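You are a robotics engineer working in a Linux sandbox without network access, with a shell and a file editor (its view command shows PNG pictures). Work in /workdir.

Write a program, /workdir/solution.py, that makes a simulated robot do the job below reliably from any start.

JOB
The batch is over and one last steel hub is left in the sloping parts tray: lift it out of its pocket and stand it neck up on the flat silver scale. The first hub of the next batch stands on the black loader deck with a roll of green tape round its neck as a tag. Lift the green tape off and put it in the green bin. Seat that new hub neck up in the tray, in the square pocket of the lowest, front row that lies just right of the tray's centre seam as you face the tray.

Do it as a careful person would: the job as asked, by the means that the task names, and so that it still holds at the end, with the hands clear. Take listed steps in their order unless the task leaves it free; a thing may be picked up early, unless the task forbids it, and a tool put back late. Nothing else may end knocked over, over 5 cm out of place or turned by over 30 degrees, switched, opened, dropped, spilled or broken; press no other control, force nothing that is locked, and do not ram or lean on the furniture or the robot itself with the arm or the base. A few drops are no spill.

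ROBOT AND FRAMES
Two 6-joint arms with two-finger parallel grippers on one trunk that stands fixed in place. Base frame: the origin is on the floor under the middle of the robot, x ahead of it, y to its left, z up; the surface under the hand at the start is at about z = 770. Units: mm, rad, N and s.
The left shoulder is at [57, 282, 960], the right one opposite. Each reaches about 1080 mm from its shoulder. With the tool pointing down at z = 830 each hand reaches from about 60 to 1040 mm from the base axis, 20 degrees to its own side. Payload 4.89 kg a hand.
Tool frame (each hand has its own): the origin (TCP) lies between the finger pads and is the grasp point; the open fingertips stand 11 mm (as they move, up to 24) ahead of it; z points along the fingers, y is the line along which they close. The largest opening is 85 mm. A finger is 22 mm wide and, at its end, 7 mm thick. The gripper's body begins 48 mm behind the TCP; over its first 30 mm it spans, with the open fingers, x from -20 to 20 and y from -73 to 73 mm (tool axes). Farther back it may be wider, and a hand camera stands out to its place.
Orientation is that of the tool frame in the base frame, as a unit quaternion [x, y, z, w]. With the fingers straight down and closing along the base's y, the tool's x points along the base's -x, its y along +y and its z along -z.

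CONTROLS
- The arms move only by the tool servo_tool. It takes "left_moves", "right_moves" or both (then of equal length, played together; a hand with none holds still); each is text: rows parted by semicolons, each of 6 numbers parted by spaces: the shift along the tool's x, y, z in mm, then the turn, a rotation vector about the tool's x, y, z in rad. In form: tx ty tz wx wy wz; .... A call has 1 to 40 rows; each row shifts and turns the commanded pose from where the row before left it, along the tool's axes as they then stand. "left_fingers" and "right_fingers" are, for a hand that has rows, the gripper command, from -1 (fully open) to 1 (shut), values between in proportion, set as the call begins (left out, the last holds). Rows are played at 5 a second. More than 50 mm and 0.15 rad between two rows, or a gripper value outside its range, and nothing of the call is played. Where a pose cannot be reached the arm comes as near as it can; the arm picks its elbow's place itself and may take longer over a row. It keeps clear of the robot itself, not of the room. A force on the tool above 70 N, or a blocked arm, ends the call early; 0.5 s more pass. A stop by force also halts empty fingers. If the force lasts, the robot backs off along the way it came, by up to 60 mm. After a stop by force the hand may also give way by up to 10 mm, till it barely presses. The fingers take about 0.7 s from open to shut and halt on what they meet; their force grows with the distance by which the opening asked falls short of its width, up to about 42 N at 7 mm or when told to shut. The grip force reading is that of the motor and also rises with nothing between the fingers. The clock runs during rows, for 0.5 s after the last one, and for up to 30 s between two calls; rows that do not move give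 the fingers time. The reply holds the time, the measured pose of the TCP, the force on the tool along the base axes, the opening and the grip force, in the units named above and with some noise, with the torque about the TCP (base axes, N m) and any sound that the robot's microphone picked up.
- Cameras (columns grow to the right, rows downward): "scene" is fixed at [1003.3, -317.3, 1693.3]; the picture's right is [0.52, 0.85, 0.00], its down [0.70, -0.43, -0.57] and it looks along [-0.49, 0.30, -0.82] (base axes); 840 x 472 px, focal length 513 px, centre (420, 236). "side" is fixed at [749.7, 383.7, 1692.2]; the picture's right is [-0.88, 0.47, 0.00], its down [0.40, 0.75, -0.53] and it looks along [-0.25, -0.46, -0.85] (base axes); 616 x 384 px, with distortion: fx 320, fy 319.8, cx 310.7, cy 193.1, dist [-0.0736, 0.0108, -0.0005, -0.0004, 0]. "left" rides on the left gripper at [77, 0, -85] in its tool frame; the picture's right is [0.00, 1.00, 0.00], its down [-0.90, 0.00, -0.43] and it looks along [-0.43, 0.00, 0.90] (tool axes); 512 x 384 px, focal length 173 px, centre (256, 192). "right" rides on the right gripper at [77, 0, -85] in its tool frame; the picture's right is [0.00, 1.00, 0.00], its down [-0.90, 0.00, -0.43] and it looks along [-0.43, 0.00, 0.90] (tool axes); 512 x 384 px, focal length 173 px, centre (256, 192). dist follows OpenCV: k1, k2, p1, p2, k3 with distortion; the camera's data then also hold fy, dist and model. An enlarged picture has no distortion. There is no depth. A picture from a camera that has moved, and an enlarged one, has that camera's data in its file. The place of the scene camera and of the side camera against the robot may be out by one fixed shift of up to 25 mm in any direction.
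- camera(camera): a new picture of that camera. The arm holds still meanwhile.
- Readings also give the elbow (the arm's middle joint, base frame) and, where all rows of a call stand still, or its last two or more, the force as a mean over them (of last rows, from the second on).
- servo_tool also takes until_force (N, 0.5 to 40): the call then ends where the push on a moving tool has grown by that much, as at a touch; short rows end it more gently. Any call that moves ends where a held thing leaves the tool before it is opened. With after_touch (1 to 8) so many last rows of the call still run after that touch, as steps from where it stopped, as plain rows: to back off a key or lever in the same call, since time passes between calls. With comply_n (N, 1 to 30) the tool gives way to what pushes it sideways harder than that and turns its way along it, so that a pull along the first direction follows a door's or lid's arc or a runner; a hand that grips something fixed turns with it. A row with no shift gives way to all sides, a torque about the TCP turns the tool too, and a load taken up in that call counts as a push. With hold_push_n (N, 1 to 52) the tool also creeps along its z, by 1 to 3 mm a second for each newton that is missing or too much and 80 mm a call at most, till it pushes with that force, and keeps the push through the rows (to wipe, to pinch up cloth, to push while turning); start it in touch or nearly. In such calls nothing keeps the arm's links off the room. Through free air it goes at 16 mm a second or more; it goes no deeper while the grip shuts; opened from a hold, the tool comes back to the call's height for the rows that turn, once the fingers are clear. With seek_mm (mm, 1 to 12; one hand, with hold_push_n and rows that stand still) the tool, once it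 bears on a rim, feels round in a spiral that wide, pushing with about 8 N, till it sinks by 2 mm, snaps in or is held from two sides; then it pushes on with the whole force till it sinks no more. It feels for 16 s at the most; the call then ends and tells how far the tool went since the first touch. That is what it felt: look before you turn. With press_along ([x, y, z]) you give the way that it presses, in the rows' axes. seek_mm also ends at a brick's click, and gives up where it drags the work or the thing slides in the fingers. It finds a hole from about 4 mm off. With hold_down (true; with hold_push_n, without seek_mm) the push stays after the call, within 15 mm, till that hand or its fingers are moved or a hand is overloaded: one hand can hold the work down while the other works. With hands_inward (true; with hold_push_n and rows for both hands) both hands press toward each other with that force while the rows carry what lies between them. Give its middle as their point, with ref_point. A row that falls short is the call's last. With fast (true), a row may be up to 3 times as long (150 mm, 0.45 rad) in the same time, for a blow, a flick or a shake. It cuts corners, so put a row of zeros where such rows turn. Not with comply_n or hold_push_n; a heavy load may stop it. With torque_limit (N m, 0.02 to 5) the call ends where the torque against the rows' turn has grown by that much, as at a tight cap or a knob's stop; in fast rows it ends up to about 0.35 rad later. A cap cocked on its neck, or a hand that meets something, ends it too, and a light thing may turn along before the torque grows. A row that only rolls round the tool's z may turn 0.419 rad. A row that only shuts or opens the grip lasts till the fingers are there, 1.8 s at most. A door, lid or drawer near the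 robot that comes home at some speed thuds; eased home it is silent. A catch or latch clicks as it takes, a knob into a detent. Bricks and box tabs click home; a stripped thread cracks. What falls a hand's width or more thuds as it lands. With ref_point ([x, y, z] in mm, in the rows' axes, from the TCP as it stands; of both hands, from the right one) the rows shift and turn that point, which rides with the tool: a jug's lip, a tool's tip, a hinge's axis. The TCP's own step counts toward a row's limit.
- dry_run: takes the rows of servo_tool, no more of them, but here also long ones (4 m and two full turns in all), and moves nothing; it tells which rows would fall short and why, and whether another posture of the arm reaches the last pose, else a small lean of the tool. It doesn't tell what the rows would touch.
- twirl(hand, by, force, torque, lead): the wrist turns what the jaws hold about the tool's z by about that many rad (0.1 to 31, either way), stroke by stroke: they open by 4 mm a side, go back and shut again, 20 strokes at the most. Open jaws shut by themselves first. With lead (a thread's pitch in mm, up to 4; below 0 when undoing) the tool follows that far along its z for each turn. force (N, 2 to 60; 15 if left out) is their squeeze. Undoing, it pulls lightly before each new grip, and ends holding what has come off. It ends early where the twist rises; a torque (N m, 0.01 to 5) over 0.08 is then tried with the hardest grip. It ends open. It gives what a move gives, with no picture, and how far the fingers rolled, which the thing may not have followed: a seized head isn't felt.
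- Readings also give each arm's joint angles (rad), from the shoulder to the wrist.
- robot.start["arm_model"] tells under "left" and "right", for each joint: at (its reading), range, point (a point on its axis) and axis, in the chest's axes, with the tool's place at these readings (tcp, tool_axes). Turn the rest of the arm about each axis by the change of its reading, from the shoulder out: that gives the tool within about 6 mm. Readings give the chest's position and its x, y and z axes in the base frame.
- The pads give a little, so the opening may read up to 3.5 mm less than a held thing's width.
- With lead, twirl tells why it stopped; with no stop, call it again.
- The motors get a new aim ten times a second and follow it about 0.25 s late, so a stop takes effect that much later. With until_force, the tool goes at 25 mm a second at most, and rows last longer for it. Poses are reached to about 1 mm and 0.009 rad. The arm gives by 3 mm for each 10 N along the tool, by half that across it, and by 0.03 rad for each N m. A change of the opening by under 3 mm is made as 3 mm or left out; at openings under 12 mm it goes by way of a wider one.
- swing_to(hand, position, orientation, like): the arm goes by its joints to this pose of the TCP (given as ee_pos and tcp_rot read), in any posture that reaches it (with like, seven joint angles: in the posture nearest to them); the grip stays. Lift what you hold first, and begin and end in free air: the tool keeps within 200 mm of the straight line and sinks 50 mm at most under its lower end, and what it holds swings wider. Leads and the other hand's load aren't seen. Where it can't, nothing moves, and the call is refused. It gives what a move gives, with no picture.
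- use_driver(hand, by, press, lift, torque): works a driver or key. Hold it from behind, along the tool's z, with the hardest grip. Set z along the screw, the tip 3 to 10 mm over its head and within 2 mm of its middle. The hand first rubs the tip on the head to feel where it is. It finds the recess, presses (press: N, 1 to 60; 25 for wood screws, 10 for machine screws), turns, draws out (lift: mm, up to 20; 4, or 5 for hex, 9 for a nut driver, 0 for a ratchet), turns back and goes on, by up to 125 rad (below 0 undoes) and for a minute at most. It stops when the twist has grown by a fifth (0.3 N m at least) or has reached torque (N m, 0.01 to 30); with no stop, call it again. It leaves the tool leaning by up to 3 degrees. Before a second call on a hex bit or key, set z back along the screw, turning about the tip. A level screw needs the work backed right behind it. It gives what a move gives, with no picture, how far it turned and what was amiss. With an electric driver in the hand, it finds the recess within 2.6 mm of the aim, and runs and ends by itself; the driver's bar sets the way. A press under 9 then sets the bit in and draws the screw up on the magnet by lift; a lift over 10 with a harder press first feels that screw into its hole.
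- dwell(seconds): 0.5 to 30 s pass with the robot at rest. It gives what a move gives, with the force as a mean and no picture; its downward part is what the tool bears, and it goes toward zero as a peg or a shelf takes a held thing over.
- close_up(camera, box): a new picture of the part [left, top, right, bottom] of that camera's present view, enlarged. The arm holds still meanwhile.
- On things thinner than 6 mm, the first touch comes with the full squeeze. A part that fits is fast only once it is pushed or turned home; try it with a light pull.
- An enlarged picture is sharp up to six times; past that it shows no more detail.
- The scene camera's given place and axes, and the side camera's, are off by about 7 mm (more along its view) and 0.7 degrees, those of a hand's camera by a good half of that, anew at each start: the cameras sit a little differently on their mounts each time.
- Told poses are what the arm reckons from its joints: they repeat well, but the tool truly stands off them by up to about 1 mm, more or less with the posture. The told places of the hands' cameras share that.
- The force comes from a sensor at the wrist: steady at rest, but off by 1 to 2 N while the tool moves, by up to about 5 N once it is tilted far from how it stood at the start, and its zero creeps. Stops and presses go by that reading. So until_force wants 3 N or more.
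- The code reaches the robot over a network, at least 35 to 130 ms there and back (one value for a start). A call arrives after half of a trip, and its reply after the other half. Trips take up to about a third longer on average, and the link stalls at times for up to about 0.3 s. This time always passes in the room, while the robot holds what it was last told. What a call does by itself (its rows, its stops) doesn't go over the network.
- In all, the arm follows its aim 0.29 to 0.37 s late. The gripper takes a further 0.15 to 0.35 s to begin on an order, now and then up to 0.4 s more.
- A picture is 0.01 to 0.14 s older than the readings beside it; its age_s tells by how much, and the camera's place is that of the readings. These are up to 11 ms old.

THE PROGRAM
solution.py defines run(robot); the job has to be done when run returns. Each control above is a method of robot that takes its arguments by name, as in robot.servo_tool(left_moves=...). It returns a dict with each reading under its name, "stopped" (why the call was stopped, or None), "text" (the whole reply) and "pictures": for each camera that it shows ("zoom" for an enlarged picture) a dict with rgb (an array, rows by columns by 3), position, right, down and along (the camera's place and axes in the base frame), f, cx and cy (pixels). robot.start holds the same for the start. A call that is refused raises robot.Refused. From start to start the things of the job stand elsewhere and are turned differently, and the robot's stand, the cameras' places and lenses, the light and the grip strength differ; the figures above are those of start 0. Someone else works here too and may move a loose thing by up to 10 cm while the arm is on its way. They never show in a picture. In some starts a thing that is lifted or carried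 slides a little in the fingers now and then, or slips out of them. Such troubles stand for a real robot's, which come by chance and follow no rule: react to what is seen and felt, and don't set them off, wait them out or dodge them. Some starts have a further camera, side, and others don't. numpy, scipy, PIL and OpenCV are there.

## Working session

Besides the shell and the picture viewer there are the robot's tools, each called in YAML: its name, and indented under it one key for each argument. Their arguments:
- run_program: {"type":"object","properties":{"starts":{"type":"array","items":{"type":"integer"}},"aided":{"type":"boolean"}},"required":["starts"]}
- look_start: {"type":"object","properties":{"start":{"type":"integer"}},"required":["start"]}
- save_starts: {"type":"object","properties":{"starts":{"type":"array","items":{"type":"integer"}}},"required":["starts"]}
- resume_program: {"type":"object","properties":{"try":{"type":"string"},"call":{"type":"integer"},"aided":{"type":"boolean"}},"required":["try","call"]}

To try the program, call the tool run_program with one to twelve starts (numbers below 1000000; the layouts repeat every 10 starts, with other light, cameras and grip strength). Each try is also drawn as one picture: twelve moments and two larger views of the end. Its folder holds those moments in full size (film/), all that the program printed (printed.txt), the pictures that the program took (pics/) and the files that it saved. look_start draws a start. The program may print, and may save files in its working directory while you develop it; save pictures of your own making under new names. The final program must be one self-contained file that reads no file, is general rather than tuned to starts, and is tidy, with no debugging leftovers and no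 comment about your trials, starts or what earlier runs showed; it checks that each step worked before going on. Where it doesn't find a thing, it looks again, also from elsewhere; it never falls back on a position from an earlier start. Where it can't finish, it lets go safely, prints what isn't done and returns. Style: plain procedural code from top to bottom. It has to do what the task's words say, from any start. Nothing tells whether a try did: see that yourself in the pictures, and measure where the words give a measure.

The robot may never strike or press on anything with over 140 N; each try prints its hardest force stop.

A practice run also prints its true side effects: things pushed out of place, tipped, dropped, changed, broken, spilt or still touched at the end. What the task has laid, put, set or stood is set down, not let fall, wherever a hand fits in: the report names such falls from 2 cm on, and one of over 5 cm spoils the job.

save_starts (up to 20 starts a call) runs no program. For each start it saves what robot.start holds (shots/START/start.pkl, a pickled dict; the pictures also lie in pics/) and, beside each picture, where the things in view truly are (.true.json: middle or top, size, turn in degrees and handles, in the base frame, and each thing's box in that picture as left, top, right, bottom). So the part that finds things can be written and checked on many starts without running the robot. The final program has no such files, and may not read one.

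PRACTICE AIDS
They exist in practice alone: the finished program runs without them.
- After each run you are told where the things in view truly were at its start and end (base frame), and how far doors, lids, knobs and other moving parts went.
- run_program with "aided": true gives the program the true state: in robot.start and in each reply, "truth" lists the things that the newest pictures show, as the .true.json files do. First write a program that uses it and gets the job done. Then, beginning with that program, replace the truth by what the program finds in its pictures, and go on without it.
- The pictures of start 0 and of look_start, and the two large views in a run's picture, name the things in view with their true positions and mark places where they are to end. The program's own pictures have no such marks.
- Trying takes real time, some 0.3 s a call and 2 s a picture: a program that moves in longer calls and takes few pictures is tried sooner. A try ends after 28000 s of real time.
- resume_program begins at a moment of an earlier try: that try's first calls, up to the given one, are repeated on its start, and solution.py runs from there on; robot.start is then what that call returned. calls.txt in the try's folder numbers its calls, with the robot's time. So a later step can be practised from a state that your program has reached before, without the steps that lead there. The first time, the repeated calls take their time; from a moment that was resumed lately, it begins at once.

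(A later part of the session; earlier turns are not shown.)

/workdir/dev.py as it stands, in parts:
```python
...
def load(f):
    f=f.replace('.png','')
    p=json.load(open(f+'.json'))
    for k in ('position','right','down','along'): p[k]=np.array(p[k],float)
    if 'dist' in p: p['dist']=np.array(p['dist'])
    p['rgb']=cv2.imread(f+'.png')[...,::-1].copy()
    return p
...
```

run_program:
  starts: [13,14,15,16,17,18,19,20,21,22]
  aided: true

```text
start 13: the program ran to its end; ended at 105 s after 98 calls; force stops 0; side effects: none; picture: runs/005_start13/film.png
truly, at the start (base frame, mm): steel hub middle [827.0, 266.0, 866.0], turned 180.0 degrees; parts scale pan top [528.0, 180.0, 788.0], turned -90.0 degrees; insulating tape middle [560.0, -30.0, 816.0], turned -90.0 degrees; green parts bin middle [504.0, -290.0, 810.0], turned 62.0 degrees; steel hub middle [560.0, -30.0, 806.0], turned -90.0 degrees; middle front tray pocket top [839.0, 54.0, 832.0], turned -46.0 degrees; red bore plug middle [480.0, 360.0, 787.0], turned -90.0 degrees; parts scale middle [510.0, 180.0, 779.0], turned -90.0 degrees; parts scale tare button middle [424.0, 125.0, 789.0], slid to -0.0 (shut 0.0, open 2.0)
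truly, at the end (base frame, mm): steel hub middle [529.0, 180.0, 824.0], turned -180.0 degrees; parts scale pan top [528.0, 180.0, 788.0], turned -90.0 degrees; insulating tape middle [504.0, -290.0, 783.0], turned -28.0 degrees; green parts bin middle [504.0, -290.0, 810.0], turned 62.0 degrees; steel hub middle [722.0, -80.0, 800.0], turned 6.0 degrees; middle front tray pocket top [839.0, 54.0, 832.0], turned -46.0 degrees; parts scale middle [510.0, 180.0, 779.0], turned -90.0 degrees; parts scale tare button middle [424.0, 125.0, 789.0], slid to -0.0 (shut 0.0, open 2.0)
truly, parts that move: parts scale tare button slides from 0 (shut) to 2 (open) mm: -0 at the start, -0 to -0 on the way, -0 at the end
lost left 90.5 in_pocket

start 14: the program ran to its end; ended at 102 s after 98 calls; force stops 0; side effects: plug tipped; plug was pushed out of place; picture: runs/005_start14/film.png
truly, at the start (base frame, mm): steel hub middle [827.0, 266.0, 866.0], turned 180.0 degrees; parts scale pan top [528.0, 180.0, 788.0], turned -90.0 degrees; insulating tape middle [560.0, -30.0, 816.0], turned -90.0 degrees; green parts bin middle [467.0, -381.0, 810.0], turned 81.0 degrees; steel hub middle [560.0, -30.0, 806.0], turned -90.0 degrees; middle front tray pocket top [839.0, 54.0, 832.0], turned -46.0 degrees; parts scale middle [510.0, 180.0, 779.0], turned -90.0 degrees; parts scale tare button middle [424.0, 125.0, 789.0], slid to -0.0 (shut 0.0, open 2.0); red bore plug middle [480.0, 360.0, 787.0], turned -90.0 degrees
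truly, at the end (base frame, mm): steel hub middle [514.0, 176.0, 824.0], turned -169.0 degrees; parts scale pan top [528.0, 180.0, 788.0], turned -90.0 degrees; insulating tape middle [467.0, -381.0, 783.0], turned -4.0 degrees; green parts bin middle [467.0, -381.0, 810.0], turned 81.0 degrees; steel hub middle [573.0, 453.0, 804.0], turned -52.0 degrees; middle front tray pocket top [839.0, 54.0, 832.0], turned -46.0 degrees; red bore plug middle [491.0, 342.0, 784.0], turned -118.0 degrees; parts scale middle [510.0, 180.0, 779.0], turned -90.0 degrees; parts scale tare button middle [424.0, 125.0, 789.0], slid to -0.0 (shut 0.0, open 2.0)
truly, parts that move: parts scale tare button slides from 0 (shut) to 2 (open) mm: -0 at the start, -0 to -0 on the way, -0 at the end
lost left 87.9 in_pocket

start 15: the program ran to its end; ended at 102 s after 98 calls; force stops 0; side effects: hub check was dropped, not set down; picture: runs/005_start15/film.png
truly, at the start (base frame, mm): steel hub middle [827.0, 266.0, 866.0], turned 180.0 degrees; parts scale pan top [528.0, 180.0, 788.0], turned -90.0 degrees; insulating tape middle [560.0, -30.0, 816.0], turned -90.0 degrees; green parts bin middle [572.0, -261.0, 810.0], turned 64.0 degrees; steel hub middle [560.0, -30.0, 806.0], turned -90.0 degrees; middle front tray pocket top [839.0, 54.0, 832.0], turned -46.0 degrees; parts scale middle [510.0, 180.0, 779.0], turned -90.0 degrees; red bore plug middle [480.0, 360.0, 787.0], turned -90.0 degrees; parts scale tare button middle [424.0, 125.0, 789.0], slid to -0.0 (shut 0.0, open 2.0)
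truly, at the end (base frame, mm): steel hub middle [528.0, 180.0, 824.0], turned 180.0 degrees; parts scale pan top [528.0, 180.0, 788.0], turned -90.0 degrees; insulating tape middle [572.0, -262.0, 783.0], turned -26.0 degrees; green parts bin middle [572.0, -261.0, 810.0], turned 64.0 degrees; steel hub middle [692.0, 61.0, 804.0], turned -79.0 degrees; middle front tray pocket top [839.0, 54.0, 832.0], turned -46.0 degrees; parts scale middle [510.0, 180.0, 779.0], turned -90.0 degrees; parts scale tare button middle [424.0, 125.0, 789.0], slid to -0.0 (shut 0.0, open 2.0); red bore plug middle [480.0, 360.0, 787.0], turned -90.0 degrees
truly, parts that move: parts scale tare button slides from 0 (shut) to 2 (open) mm: -0 at the start, -0 to -0 on the way, -0 at the end
lost left 88.3 in_pocket

start 16: the program ran to its end; ended at 92 s after 83 calls; force stops 0; side effects: none; picture: runs/005_start16/film.png
truly, at the start (base frame, mm): steel hub middle [827.0, 266.0, 866.0], turned 180.0 degrees; parts scale pan top [528.0, 180.0, 788.0], turned -90.0 degrees; insulating tape middle [560.0, -30.0, 816.0], turned -90.0 degrees; green parts bin middle [638.0, -375.0, 810.0], turned -22.0 degrees; steel hub middle [560.0, -30.0, 806.0], turned -90.0 degrees; middle front tray pocket top [839.0, 54.0, 832.0], turned -46.0 degrees; red bore plug middle [480.0, 360.0, 787.0], turned -90.0 degrees; parts scale middle [510.0, 180.0, 779.0], turned -90.0 degrees
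truly, at the end (base frame, mm): steel hub middle [528.0, 180.0, 824.0], turned 180.0 degrees; parts scale pan top [528.0, 180.0, 788.0], turned -90.0 degrees; insulating tape middle [638.0, -375.0, 783.0], turned -112.0 degrees; green parts bin middle [638.0, -375.0, 810.0], turned -22.0 degrees; steel hub middle [649.0, 2.0, 806.0], turned -110.0 degrees; middle front tray pocket top [839.0, 54.0, 832.0], turned -46.0 degrees; parts scale middle [510.0, 180.0, 779.0], turned -90.0 degrees; parts scale tare button middle [424.0, 125.0, 789.0], slid to -0.0 (shut 0.0, open 2.0); red bore plug middle [480.0, 360.0, 787.0], turned -90.0 degrees
truly, parts that move: parts scale tare button slides from 0 (shut) to 2 (open) mm: -0 at the start, -0 to -0 on the way, -0 at the end
lost left 77.2 held

start 17: the program ran to its end; ended at 112 s after 98 calls; force stops 0; side effects: none; picture: runs/005_start17/film.png
truly, at the start (base frame, mm): steel hub middle [877.0, 266.0, 866.0], turned 180.0 degrees; parts scale pan top [578.0, 180.0, 788.0], turned -90.0 degrees; insulating tape middle [610.0, -30.0, 816.0], turned -90.0 degrees; green parts bin middle [686.0, -244.0, 810.0], turned 105.0 degrees; steel hub middle [610.0, -30.0, 806.0], turned -90.0 degrees; middle front tray pocket top [889.0, 54.0, 832.0], turned -46.0 degrees; red bore plug middle [530.0, 360.0, 787.0], turned -90.0 degrees
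truly, at the end (base frame, mm): steel hub middle [578.0, 180.0, 824.0], turned 180.0 degrees; parts scale pan top [578.0, 180.0, 788.0], turned -90.0 degrees; insulating tape middle [686.0, -244.0, 783.0], turned -165.0 degrees; green parts bin middle [686.0, -244.0, 810.0], turned 105.0 degrees; steel hub middle [646.0, 66.0, 804.0], turned -76.0 degrees; middle front tray pocket top [889.0, 54.0, 832.0], turned -46.0 degrees; parts scale middle [560.0, 180.0, 779.0], turned -90.0 degrees; parts scale tare button middle [474.0, 125.0, 789.0], slid to -0.0 (shut 0.0, open 2.0); red bore plug middle [530.0, 360.0, 787.0], turned -90.0 degrees
truly, parts that move: parts scale tare button slides from 0 (shut) to 2 (open) mm: -0 at the start, -0 to -0 on the way, -0 at the end
lost left 97.4 in_pocket

start 18: the program ran to its end; ended at 107 s after 98 calls; force stops 0; side effects: none; picture: runs/005_start18/film.png
truly, at the start (base frame, mm): steel hub middle [877.0, 266.0, 866.0], turned 180.0 degrees; parts scale pan top [578.0, 180.0, 788.0], turned -90.0 degrees; insulating tape middle [610.0, -30.0, 816.0], turned -90.0 degrees; green parts bin middle [509.0, -242.0, 810.0], turned -98.0 degrees; steel hub middle [610.0, -30.0, 806.0], turned -90.0 degrees; middle front tray pocket top [889.0, 54.0, 832.0], turned -46.0 degrees; red bore plug middle [530.0, 360.0, 787.0], turned -90.0 degrees; parts scale middle [560.0, 180.0, 779.0], turned -90.0 degrees; parts scale tare button middle [474.0, 125.0, 789.0], slid to -0.0 (shut 0.0, open 2.0)
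truly, at the end (base frame, mm): steel hub middle [578.0, 178.0, 824.0], turned -180.0 degrees; parts scale pan top [578.0, 180.0, 788.0], turned -90.0 degrees; insulating tape middle [509.0, -241.0, 783.0], turned -8.0 degrees; green parts bin middle [509.0, -242.0, 810.0], turned -98.0 degrees; steel hub middle [541.0, 21.0, 806.0], turned -71.0 degrees; middle front tray pocket top [889.0, 54.0, 832.0], turned -46.0 degrees; parts scale tare button middle [474.0, 125.0, 789.0], slid to -0.0 (shut 0.0, open 2.0); parts scale middle [560.0, 180.0, 779.0], turned -90.0 degrees; red bore plug middle [530.0, 360.0, 787.0], turned -90.0 degrees
truly, parts that move: parts scale tare button slides from 0 (shut) to 2 (open) mm: -0 at the start, -0 to -0 on the way, -0 at the end
lost left 93.5 in_pocket

start 19: the program ran to its end; ended at 107 s after 98 calls; force stops 0; side effects: none; picture: runs/005_start19/film.png
truly, at the start (base frame, mm): steel hub middle [827.0, 316.0, 866.0], turned -180.0 degrees; parts scale pan top [528.0, 230.0, 788.0], turned -90.0 degrees; insulating tape middle [560.0, 20.0, 816.0], turned -90.0 degrees; green parts bin middle [491.0, -162.0, 810.0], turned -44.0 degrees; steel hub middle [560.0, 20.0, 806.0], turned -90.0 degrees; middle front tray pocket top [839.0, 104.0, 832.0], turned -46.0 degrees; red bore plug middle [480.0, 410.0, 787.0], turned -90.0 degrees; parts scale middle [510.0, 230.0, 779.0], turned -90.0 degrees; parts scale tare button middle [424.0, 175.0, 789.0], slid to -0.0 (shut 0.0, open 2.0)
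truly, at the end (base frame, mm): steel hub middle [528.0, 230.0, 824.0], turned 180.0 degrees; parts scale pan top [528.0, 230.0, 788.0], turned -90.0 degrees; insulating tape middle [491.0, -162.0, 783.0], turned -134.0 degrees; green parts bin middle [491.0, -162.0, 810.0], turned -44.0 degrees; steel hub middle [808.0, 214.0, 868.0], turned -70.0 degrees; middle front tray pocket top [839.0, 104.0, 832.0], turned -46.0 degrees; parts scale middle [510.0, 230.0, 779.0], turned -90.0 degrees; parts scale tare button middle [424.0, 175.0, 789.0], slid to -0.0 (shut 0.0, open 2.0)
truly, parts that move: parts scale tare button slides from 0 (shut) to 2 (open) mm: -0 at the start, -0 to -0 on the way, -0 at the end
lost left 93.3 in_pocket

start 20: the program ran to its end; ended at 108 s after 98 calls; force stops 0; side effects: none; picture: runs/005_start20/film.png
truly, at the start (base frame, mm): steel hub middle [777.0, 266.0, 866.0], turned 180.0 degrees; parts scale pan top [478.0, 180.0, 788.0], turned -90.0 degrees; insulating tape middle [510.0, -30.0, 816.0], turned -90.0 degrees; green parts bin middle [572.0, -376.0, 810.0], turned -178.0 degrees; steel hub middle [510.0, -30.0, 806.0], turned -90.0 degrees; middle front tray pocket top [789.0, 54.0, 832.0], turned -46.0 degrees; red bore plug middle [430.0, 360.0, 787.0], turned -90.0 degrees; parts scale middle [460.0, 180.0, 779.0], turned -90.0 degrees; parts scale tare button middle [374.0, 125.0, 789.0], slid to -0.0 (shut 0.0, open 2.0)
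truly, at the end (base frame, mm): steel hub middle [479.0, 180.0, 824.0], turned -180.0 degrees; parts scale pan top [478.0, 180.0, 788.0], turned -90.0 degrees; insulating tape middle [573.0, -376.0, 783.0], turned -88.0 degrees; green parts bin middle [572.0, -376.0, 810.0], turned -178.0 degrees; steel hub middle [433.0, -62.0, 804.0], turned 111.0 degrees; middle front tray pocket top [789.0, 54.0, 832.0], turned -46.0 degrees; parts scale tare button middle [374.0, 125.0, 789.0], slid to -0.0 (shut 0.0, open 2.0); parts scale middle [460.0, 180.0, 779.0], turned -90.0 degrees
truly, parts that move: parts scale tare button slides from 0 (shut) to 2 (open) mm: -0 at the start, -0 to -0 on the way, -0 at the end
lost left 93.1 in_pocket

start 21: the program ran to its end; ended at 36 s after 39 calls; force stops 0; side effects: none; picture: runs/005_start21/film.png
truly, at the start (base frame, mm): steel hub middle [777.0, 266.0, 866.0], turned -180.0 degrees; parts scale pan top [478.0, 180.0, 788.0], turned -90.0 degrees; insulating tape middle [510.0, -30.0, 816.0], turned -90.0 degrees; green parts bin middle [422.0, -373.0, 810.0], turned -90.0 degrees; steel hub middle [510.0, -30.0, 806.0], turned -90.0 degrees; middle front tray pocket top [789.0, 54.0, 832.0], turned -46.0 degrees; parts scale middle [460.0, 180.0, 779.0], turned -90.0 degrees; red bore plug middle [430.0, 360.0, 787.0], turned -90.0 degrees; parts scale tare button middle [374.0, 125.0, 789.0], slid to -0.0 (shut 0.0, open 2.0)
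truly, at the end (base frame, mm): steel hub middle [571.0, 251.0, 806.0], turned -176.0 degrees; parts scale pan top [463.0, 174.0, 788.0], turned -83.0 degrees; insulating tape middle [510.0, -30.0, 816.0], turned -90.0 degrees; green parts bin middle [422.0, -373.0, 810.0], turned -90.0 degrees; steel hub middle [510.0, -30.0, 806.0], turned -90.0 degrees; middle front tray pocket top [789.0, 54.0, 832.0], turned -46.0 degrees; parts scale middle [446.0, 171.0, 779.0], turned -83.0 degrees; red bore plug middle [430.0, 360.0, 787.0], turned -90.0 degrees; parts scale tare button middle [367.0, 106.0, 789.0], slid to -0.0 (shut 0.0, open 2.0)
truly, parts that move: parts scale tare button slides from 0 (shut) to 2 (open) mm: -0 at the start, -0 to -0 on the way, -0 at the end
lost left 22.8 held

start 22: the program ran to its end; ended at 102 s after 98 calls; force stops 0; side effects: none; picture: runs/005_start22/film.png
truly, at the start (base frame, mm): steel hub middle [777.0, 266.0, 866.0], turned 180.0 degrees; parts scale pan top [478.0, 180.0, 788.0], turned -90.0 degrees; insulating tape middle [510.0, -30.0, 816.0], turned -90.0 degrees; green parts bin middle [549.0, -437.0, 810.0], turned 179.0 degrees; steel hub middle [510.0, -30.0, 806.0], turned -90.0 degrees; middle front tray pocket top [789.0, 54.0, 832.0], turned -46.0 degrees; parts scale middle [460.0, 180.0, 779.0], turned -90.0 degrees; parts scale tare button middle [374.0, 125.0, 789.0], slid to -0.0 (shut 0.0, open 2.0); red bore plug middle [430.0, 360.0, 787.0], turned -90.0 degrees
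truly, at the end (base frame, mm): steel hub middle [477.0, 180.0, 824.0], turned 180.0 degrees; parts scale pan top [478.0, 180.0, 788.0], turned -90.0 degrees; insulating tape middle [549.0, -437.0, 783.0], turned -91.0 degrees; green parts bin middle [549.0, -437.0, 810.0], turned 179.0 degrees; steel hub middle [416.0, 28.0, 800.0], turned -74.0 degrees; middle front tray pocket top [789.0, 54.0, 832.0], turned -46.0 degrees; parts scale tare button middle [374.0, 125.0, 789.0], slid to -0.0 (shut 0.0, open 2.0); parts scale middle [460.0, 180.0, 779.0], turned -90.0 degrees; red bore plug middle [430.0, 360.0, 787.0], turned -90.0 degrees
truly, parts that move: parts scale tare button slides from 0 (shut) to 2 (open) mm: -0 at the start, -0 to -0 on the way, -0 at the end
lost left 87.8 in_pocket
```

```bash
cd /workdir; python3 - <<'EOF'
import pickle,cv2,numpy as np
ims=[]
for s in range(13,23):
    D=pickle.load(open(f'runs/005_start{s}/data.pkl','rb'))
    f=[d for d in D if d['tag']=='fall' and d['zoom']]
    sv=[d for d in D if d['tag']=='fall_survey']
    print(s,[(t['centre'],t['tilt']) for t in D[-1]['truth'] if t['name']=='steel hub'], 'held offs:',[ (d['tag'][:4],np.round((np.array(min([t for t in d['truth'] if t['name']=='steel hub'],key=lambda t:np.linalg.norm(t['centre']-d['tool'][0]))['centre'])-d['tool'][0])@d['tool'][1]).astype(int).tolist()) for d in D if d['tag'] in('held','held_scale','over_pocket','seated') and not d['zoom']])
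    ims.append(np.hstack([cv2.resize(d['pic']['rgb'],(320,240),interpolation=cv2.INTER_AREA) for d in [sv[0]]+f]))
cv2.imwrite('v/a.png',np.hstack([np.vstack(ims[:5]),np.vstack(ims[5:])])[...,::-1])
EOF
grep -h -i -o "\[.*\]$" runs/005_start16/log.txt | grep -o "\['.*" | grep -v "hub" | head
```

```text
13 [([529.0, 180.0, 824.0], 0), ([722.0, -80.0, 800.0], 116)] held offs: [('held', [0, 0, 27]), ('held', [0, 0, 27]), ('held', [0, 0, 27]), ('held', [1, 0, 27]), ('over', [1, 0, 27]), ('seat', [1, 1, 27])]
14 [([514.0, 176.0, 824.0], 0), ([573.0, 453.0, 804.0], 69)] held offs: [('held', [0, 0, 26]), ('held', [0, 0, 27]), ('held', [0, 0, 27]), ('held', [0, 0, 30]), ('over', [0, 0, 35]), ('seat', [0, 0, 35])]
15 [([528.0, 180.0, 824.0], 0), ([692.0, 61.0, 804.0], 69)] held offs: [('held', [1, -1, 27]), ('held', [0, 0, 27]), ('held', [0, 0, 28]), ('held', [0, 0, 27]), ('over', [1, 0, 27]), ('seat', [0, 0, 27])]
16 [([528.0, 180.0, 824.0], 0), ([649.0, 2.0, 806.0], 0)] held offs: [('held', [1, 0, 27]), ('held', [1, 0, 28]), ('held', [0, 0, 28]), ('held', [0, 0, 26])]
17 [([578.0, 180.0, 824.0], 0), ([646.0, 66.0, 804.0], 69)] held offs: [('held', [1, 0, 26]), ('held', [-1, 0, 26]), ('held', [0, 0, 26]), ('held', [0, 0, 26]), ('over', [1, 0, 27]), ('seat', [1, 1, 27])]
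18 [([578.0, 178.0, 824.0], 0), ([541.0, 21.0, 806.0], 0)] held offs: [('held', [2, 0, 27]), ('held', [2, 0, 27]), ('held', [2, 0, 27]), ('held', [1, 0, 28]), ('over', [1, 0, 27]), ('seat', [1, 0, 27])]
19 [([528.0, 230.0, 824.0], 0), ([808.0, 214.0, 868.0], 54)] held offs: [('held', [0, 0, 25]), ('held', [0, 0, 27]), ('held', [-1, 0, 27]), ('held', [-1, 1, 27]), ('over', [-1, 0, 27]), ('seat', [0, 0, 28])]
20 [([479.0, 180.0, 824.0], 0), ([433.0, -62.0, 804.0], 69)] held offs: [('held', [0, 0, 27]), ('held', [0, 0, 27]), ('held', [0, 0, 26]), ('held', [0, 0, 27]), ('over', [1, 0, 27]), ('seat', [1, -1, 27])]
21 [([571.0, 251.0, 806.0], 0), ([510.0, -30.0, 806.0], 0)] held offs: [('held', [0, 0, 52])]
22 [([477.0, 180.0, 824.0], 0), ([416.0, 28.0, 800.0], 116)] held offs: [('held', [0, 1, 26]), ('held', [-1, 0, 27]), ('held', [0, 0, 27]), ('held', [0, 0, 27]), ('over', [0, 1, 27]), ('seat', [0, 0, 27])]
```

View /workdir/v/a.png

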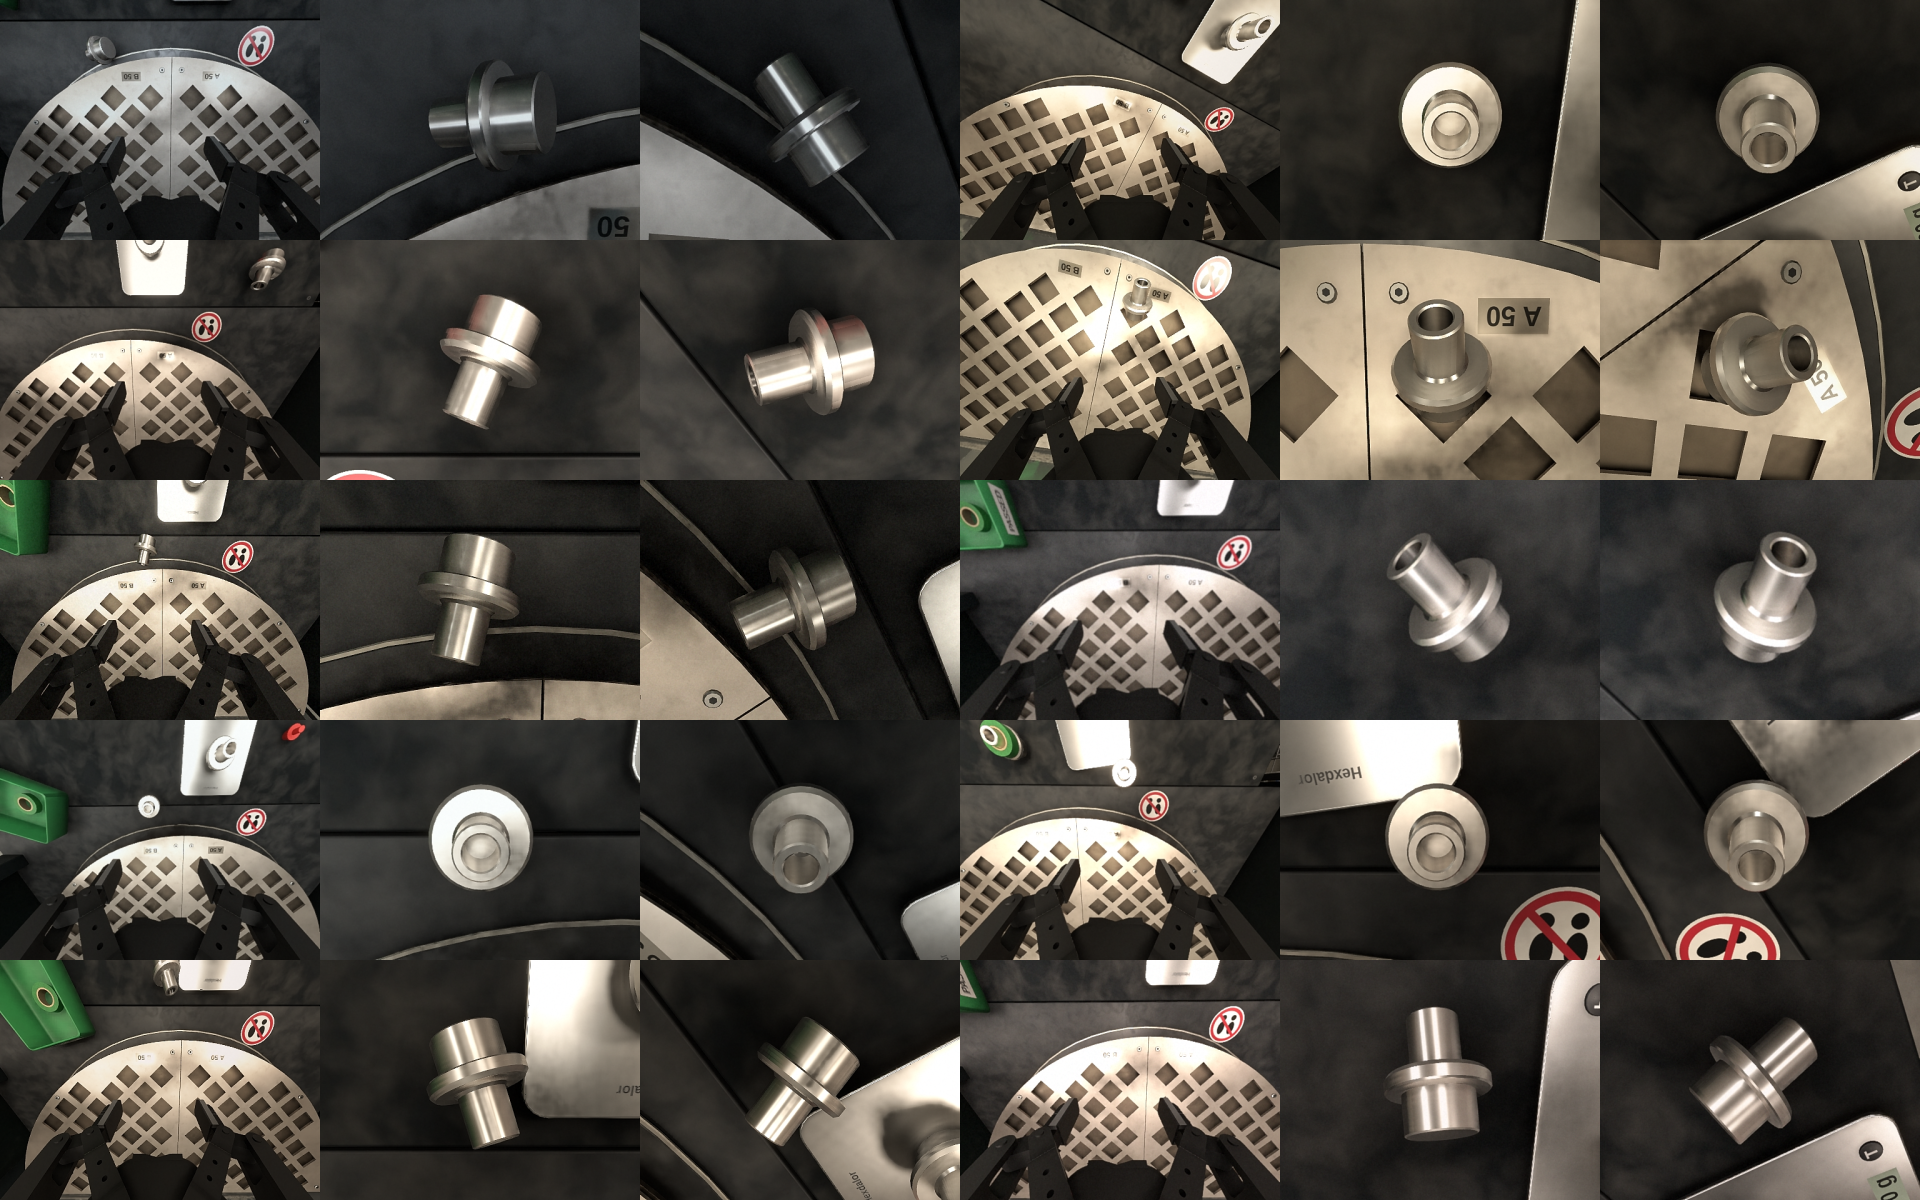

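```bash
cd /workdir; grep -A7 "grip left 1" runs/005_start21/log.txt | cut -c1-330 | head -8; echo; grep -A6 "grip left 1" runs/005_start16/log.txt | tail -6 | cut -c1-330; python3 - <<'EOF'
import pickle,cv2,numpy as np
ims=[]
for s in (13,14,17,19):
    D=pickle.load(open(f'runs/005_start{s}/data.pkl','rb'))
    f=[d for d in D if d['tag']=='cal' and d['zoom']]
    ims.append(np.hstack([cv2.resize(d['pic']['rgb'],(384,288),interpolation=cv2.INTER_AREA) for d in f]))
cv2.imwrite('v/a.png',np.vstack(ims)[...,::-1])
EOF
```

```text
grip left 1 32.1 26.1 [-2.6, -0.5, 0.2] 19.8 None
21.0 left to [763.5 266.  916.2] at [763.5 265.9 916.7] roterr [0.005 0.001 0.007] None [-2.4, 0.6, 0.3] 32.1 26.4 []
  truth held [(' hub', [777.0, 266.0, 866.0], 15, -180.0), ('tape', [510.0, -30.0, 816.0], 0, -90.0), (' bin', [422.0, -373.0, 810.0], 0, -90.0), (' hub', [510.0, -30.0, 806.0], 0, -90.0), ('cale', [460.0, 180.0, 779.0], 0, -90.0), ('plug', [430.0, 360.0, 787.0], 0, -90.0)]
22.8 left to [608. 220. 895.] at [664.5 236.7 902.5] roterr [0.103 0.001 0.003] stopped in row 5 (left hand): the held thing left the tool; the commanded pose is now the measured one [0.5, -0.2, 0.0] 0.0 21.1 []
28.7 left to [ 664.5  236.7 1000. ] at [664.3 236.7 999.9] roterr [ 0.006  0.003 -0.   ] None [0.4, -0.3, -0.1] 84.8 0.0 []
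31.9 left to [ 682.5  236.7 1049.8] at [ 681.7  236.3 1049.8] roterr [-0.006  0.    -0.006] None [-0.1, -0.8, -0.4] 84.8 0.1 []
  truth fall_survey [(' hub', [571.0, 251.0, 806.0], 0, -176.0), ('tape', [510.0, -30.0, 816.0], 0, -90.0), (' bin', [422.0, -373.0, 810.0], 0, -90.0), (' hub', [510.0, -30.0, 806.0], 0, -90.0), ('cale', [446.0, 171.0, 779.0], 0, -83.0), ('plug', [430.0, 360.0, 787.0], 0, -90.0)]
33.4 left to [606.3 251.  957.4] at [606.3 251.1 957.4] roterr [ 0.004 -0.004  0.004] None [0.0, -1.0, 0.0] 84.8 0.1 []

75.2 left to [560. -30. 851.] at [560.3 -30.2 851. ] roterr [-0.    -0.006  0.003] None [0.1, 0.3, -7.0] 31.9 21.8 []
  truth held [(' hub', [528.0, 180.0, 824.0], 0, 180.0), ('tape', [638.0, -375.0, 783.0], 0, -112.0), (' bin', [638.0, -375.0, 810.0], 0, -22.0), (' hub', [560.0, -30.0, 825.0], 1, -90.0), ('cale', [510.0, 180.0, 779.0], 0, -90.0), ('plug', [480.0, 360.0, 787.0], 0, -90.0)]
77.2 left to [659.  34. 832.] at [658.4  35.  831.9] roterr [ 0.     0.003 -0.007] stopped in row 5 (left hand): the held thing left the tool; the commanded pose is now the measured one [-0.2, 0.1, 0.7] 0.0 17.5 []
83.4 left to [ 658.4   35.  1000. ] at [658.3  35.  999.3] roterr [0. 0. 0.] None [-0.1, 0.2, -0.2] 85.2 0.0 []
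86.9 left to [ 676.4   35.  1049.8] at [ 677.    34.9 1050.5] roterr [0.    0.    0.004] None [0.0, 0.2, -0.2] 85.2 0.2 []
  truth fall_survey [(' hub', [528.0, 180.0, 824.0], 0, 180.0), ('tape', [638.0, -375.0, 783.0], 0, -112.0), (' bin', [638.0, -375.0, 810.0], 0, -22.0), (' hub', [649.0, 2.0, 806.0], 0, -110.0), ('cale', [510.0, 180.0, 779.0], 0, -90.0)]
```

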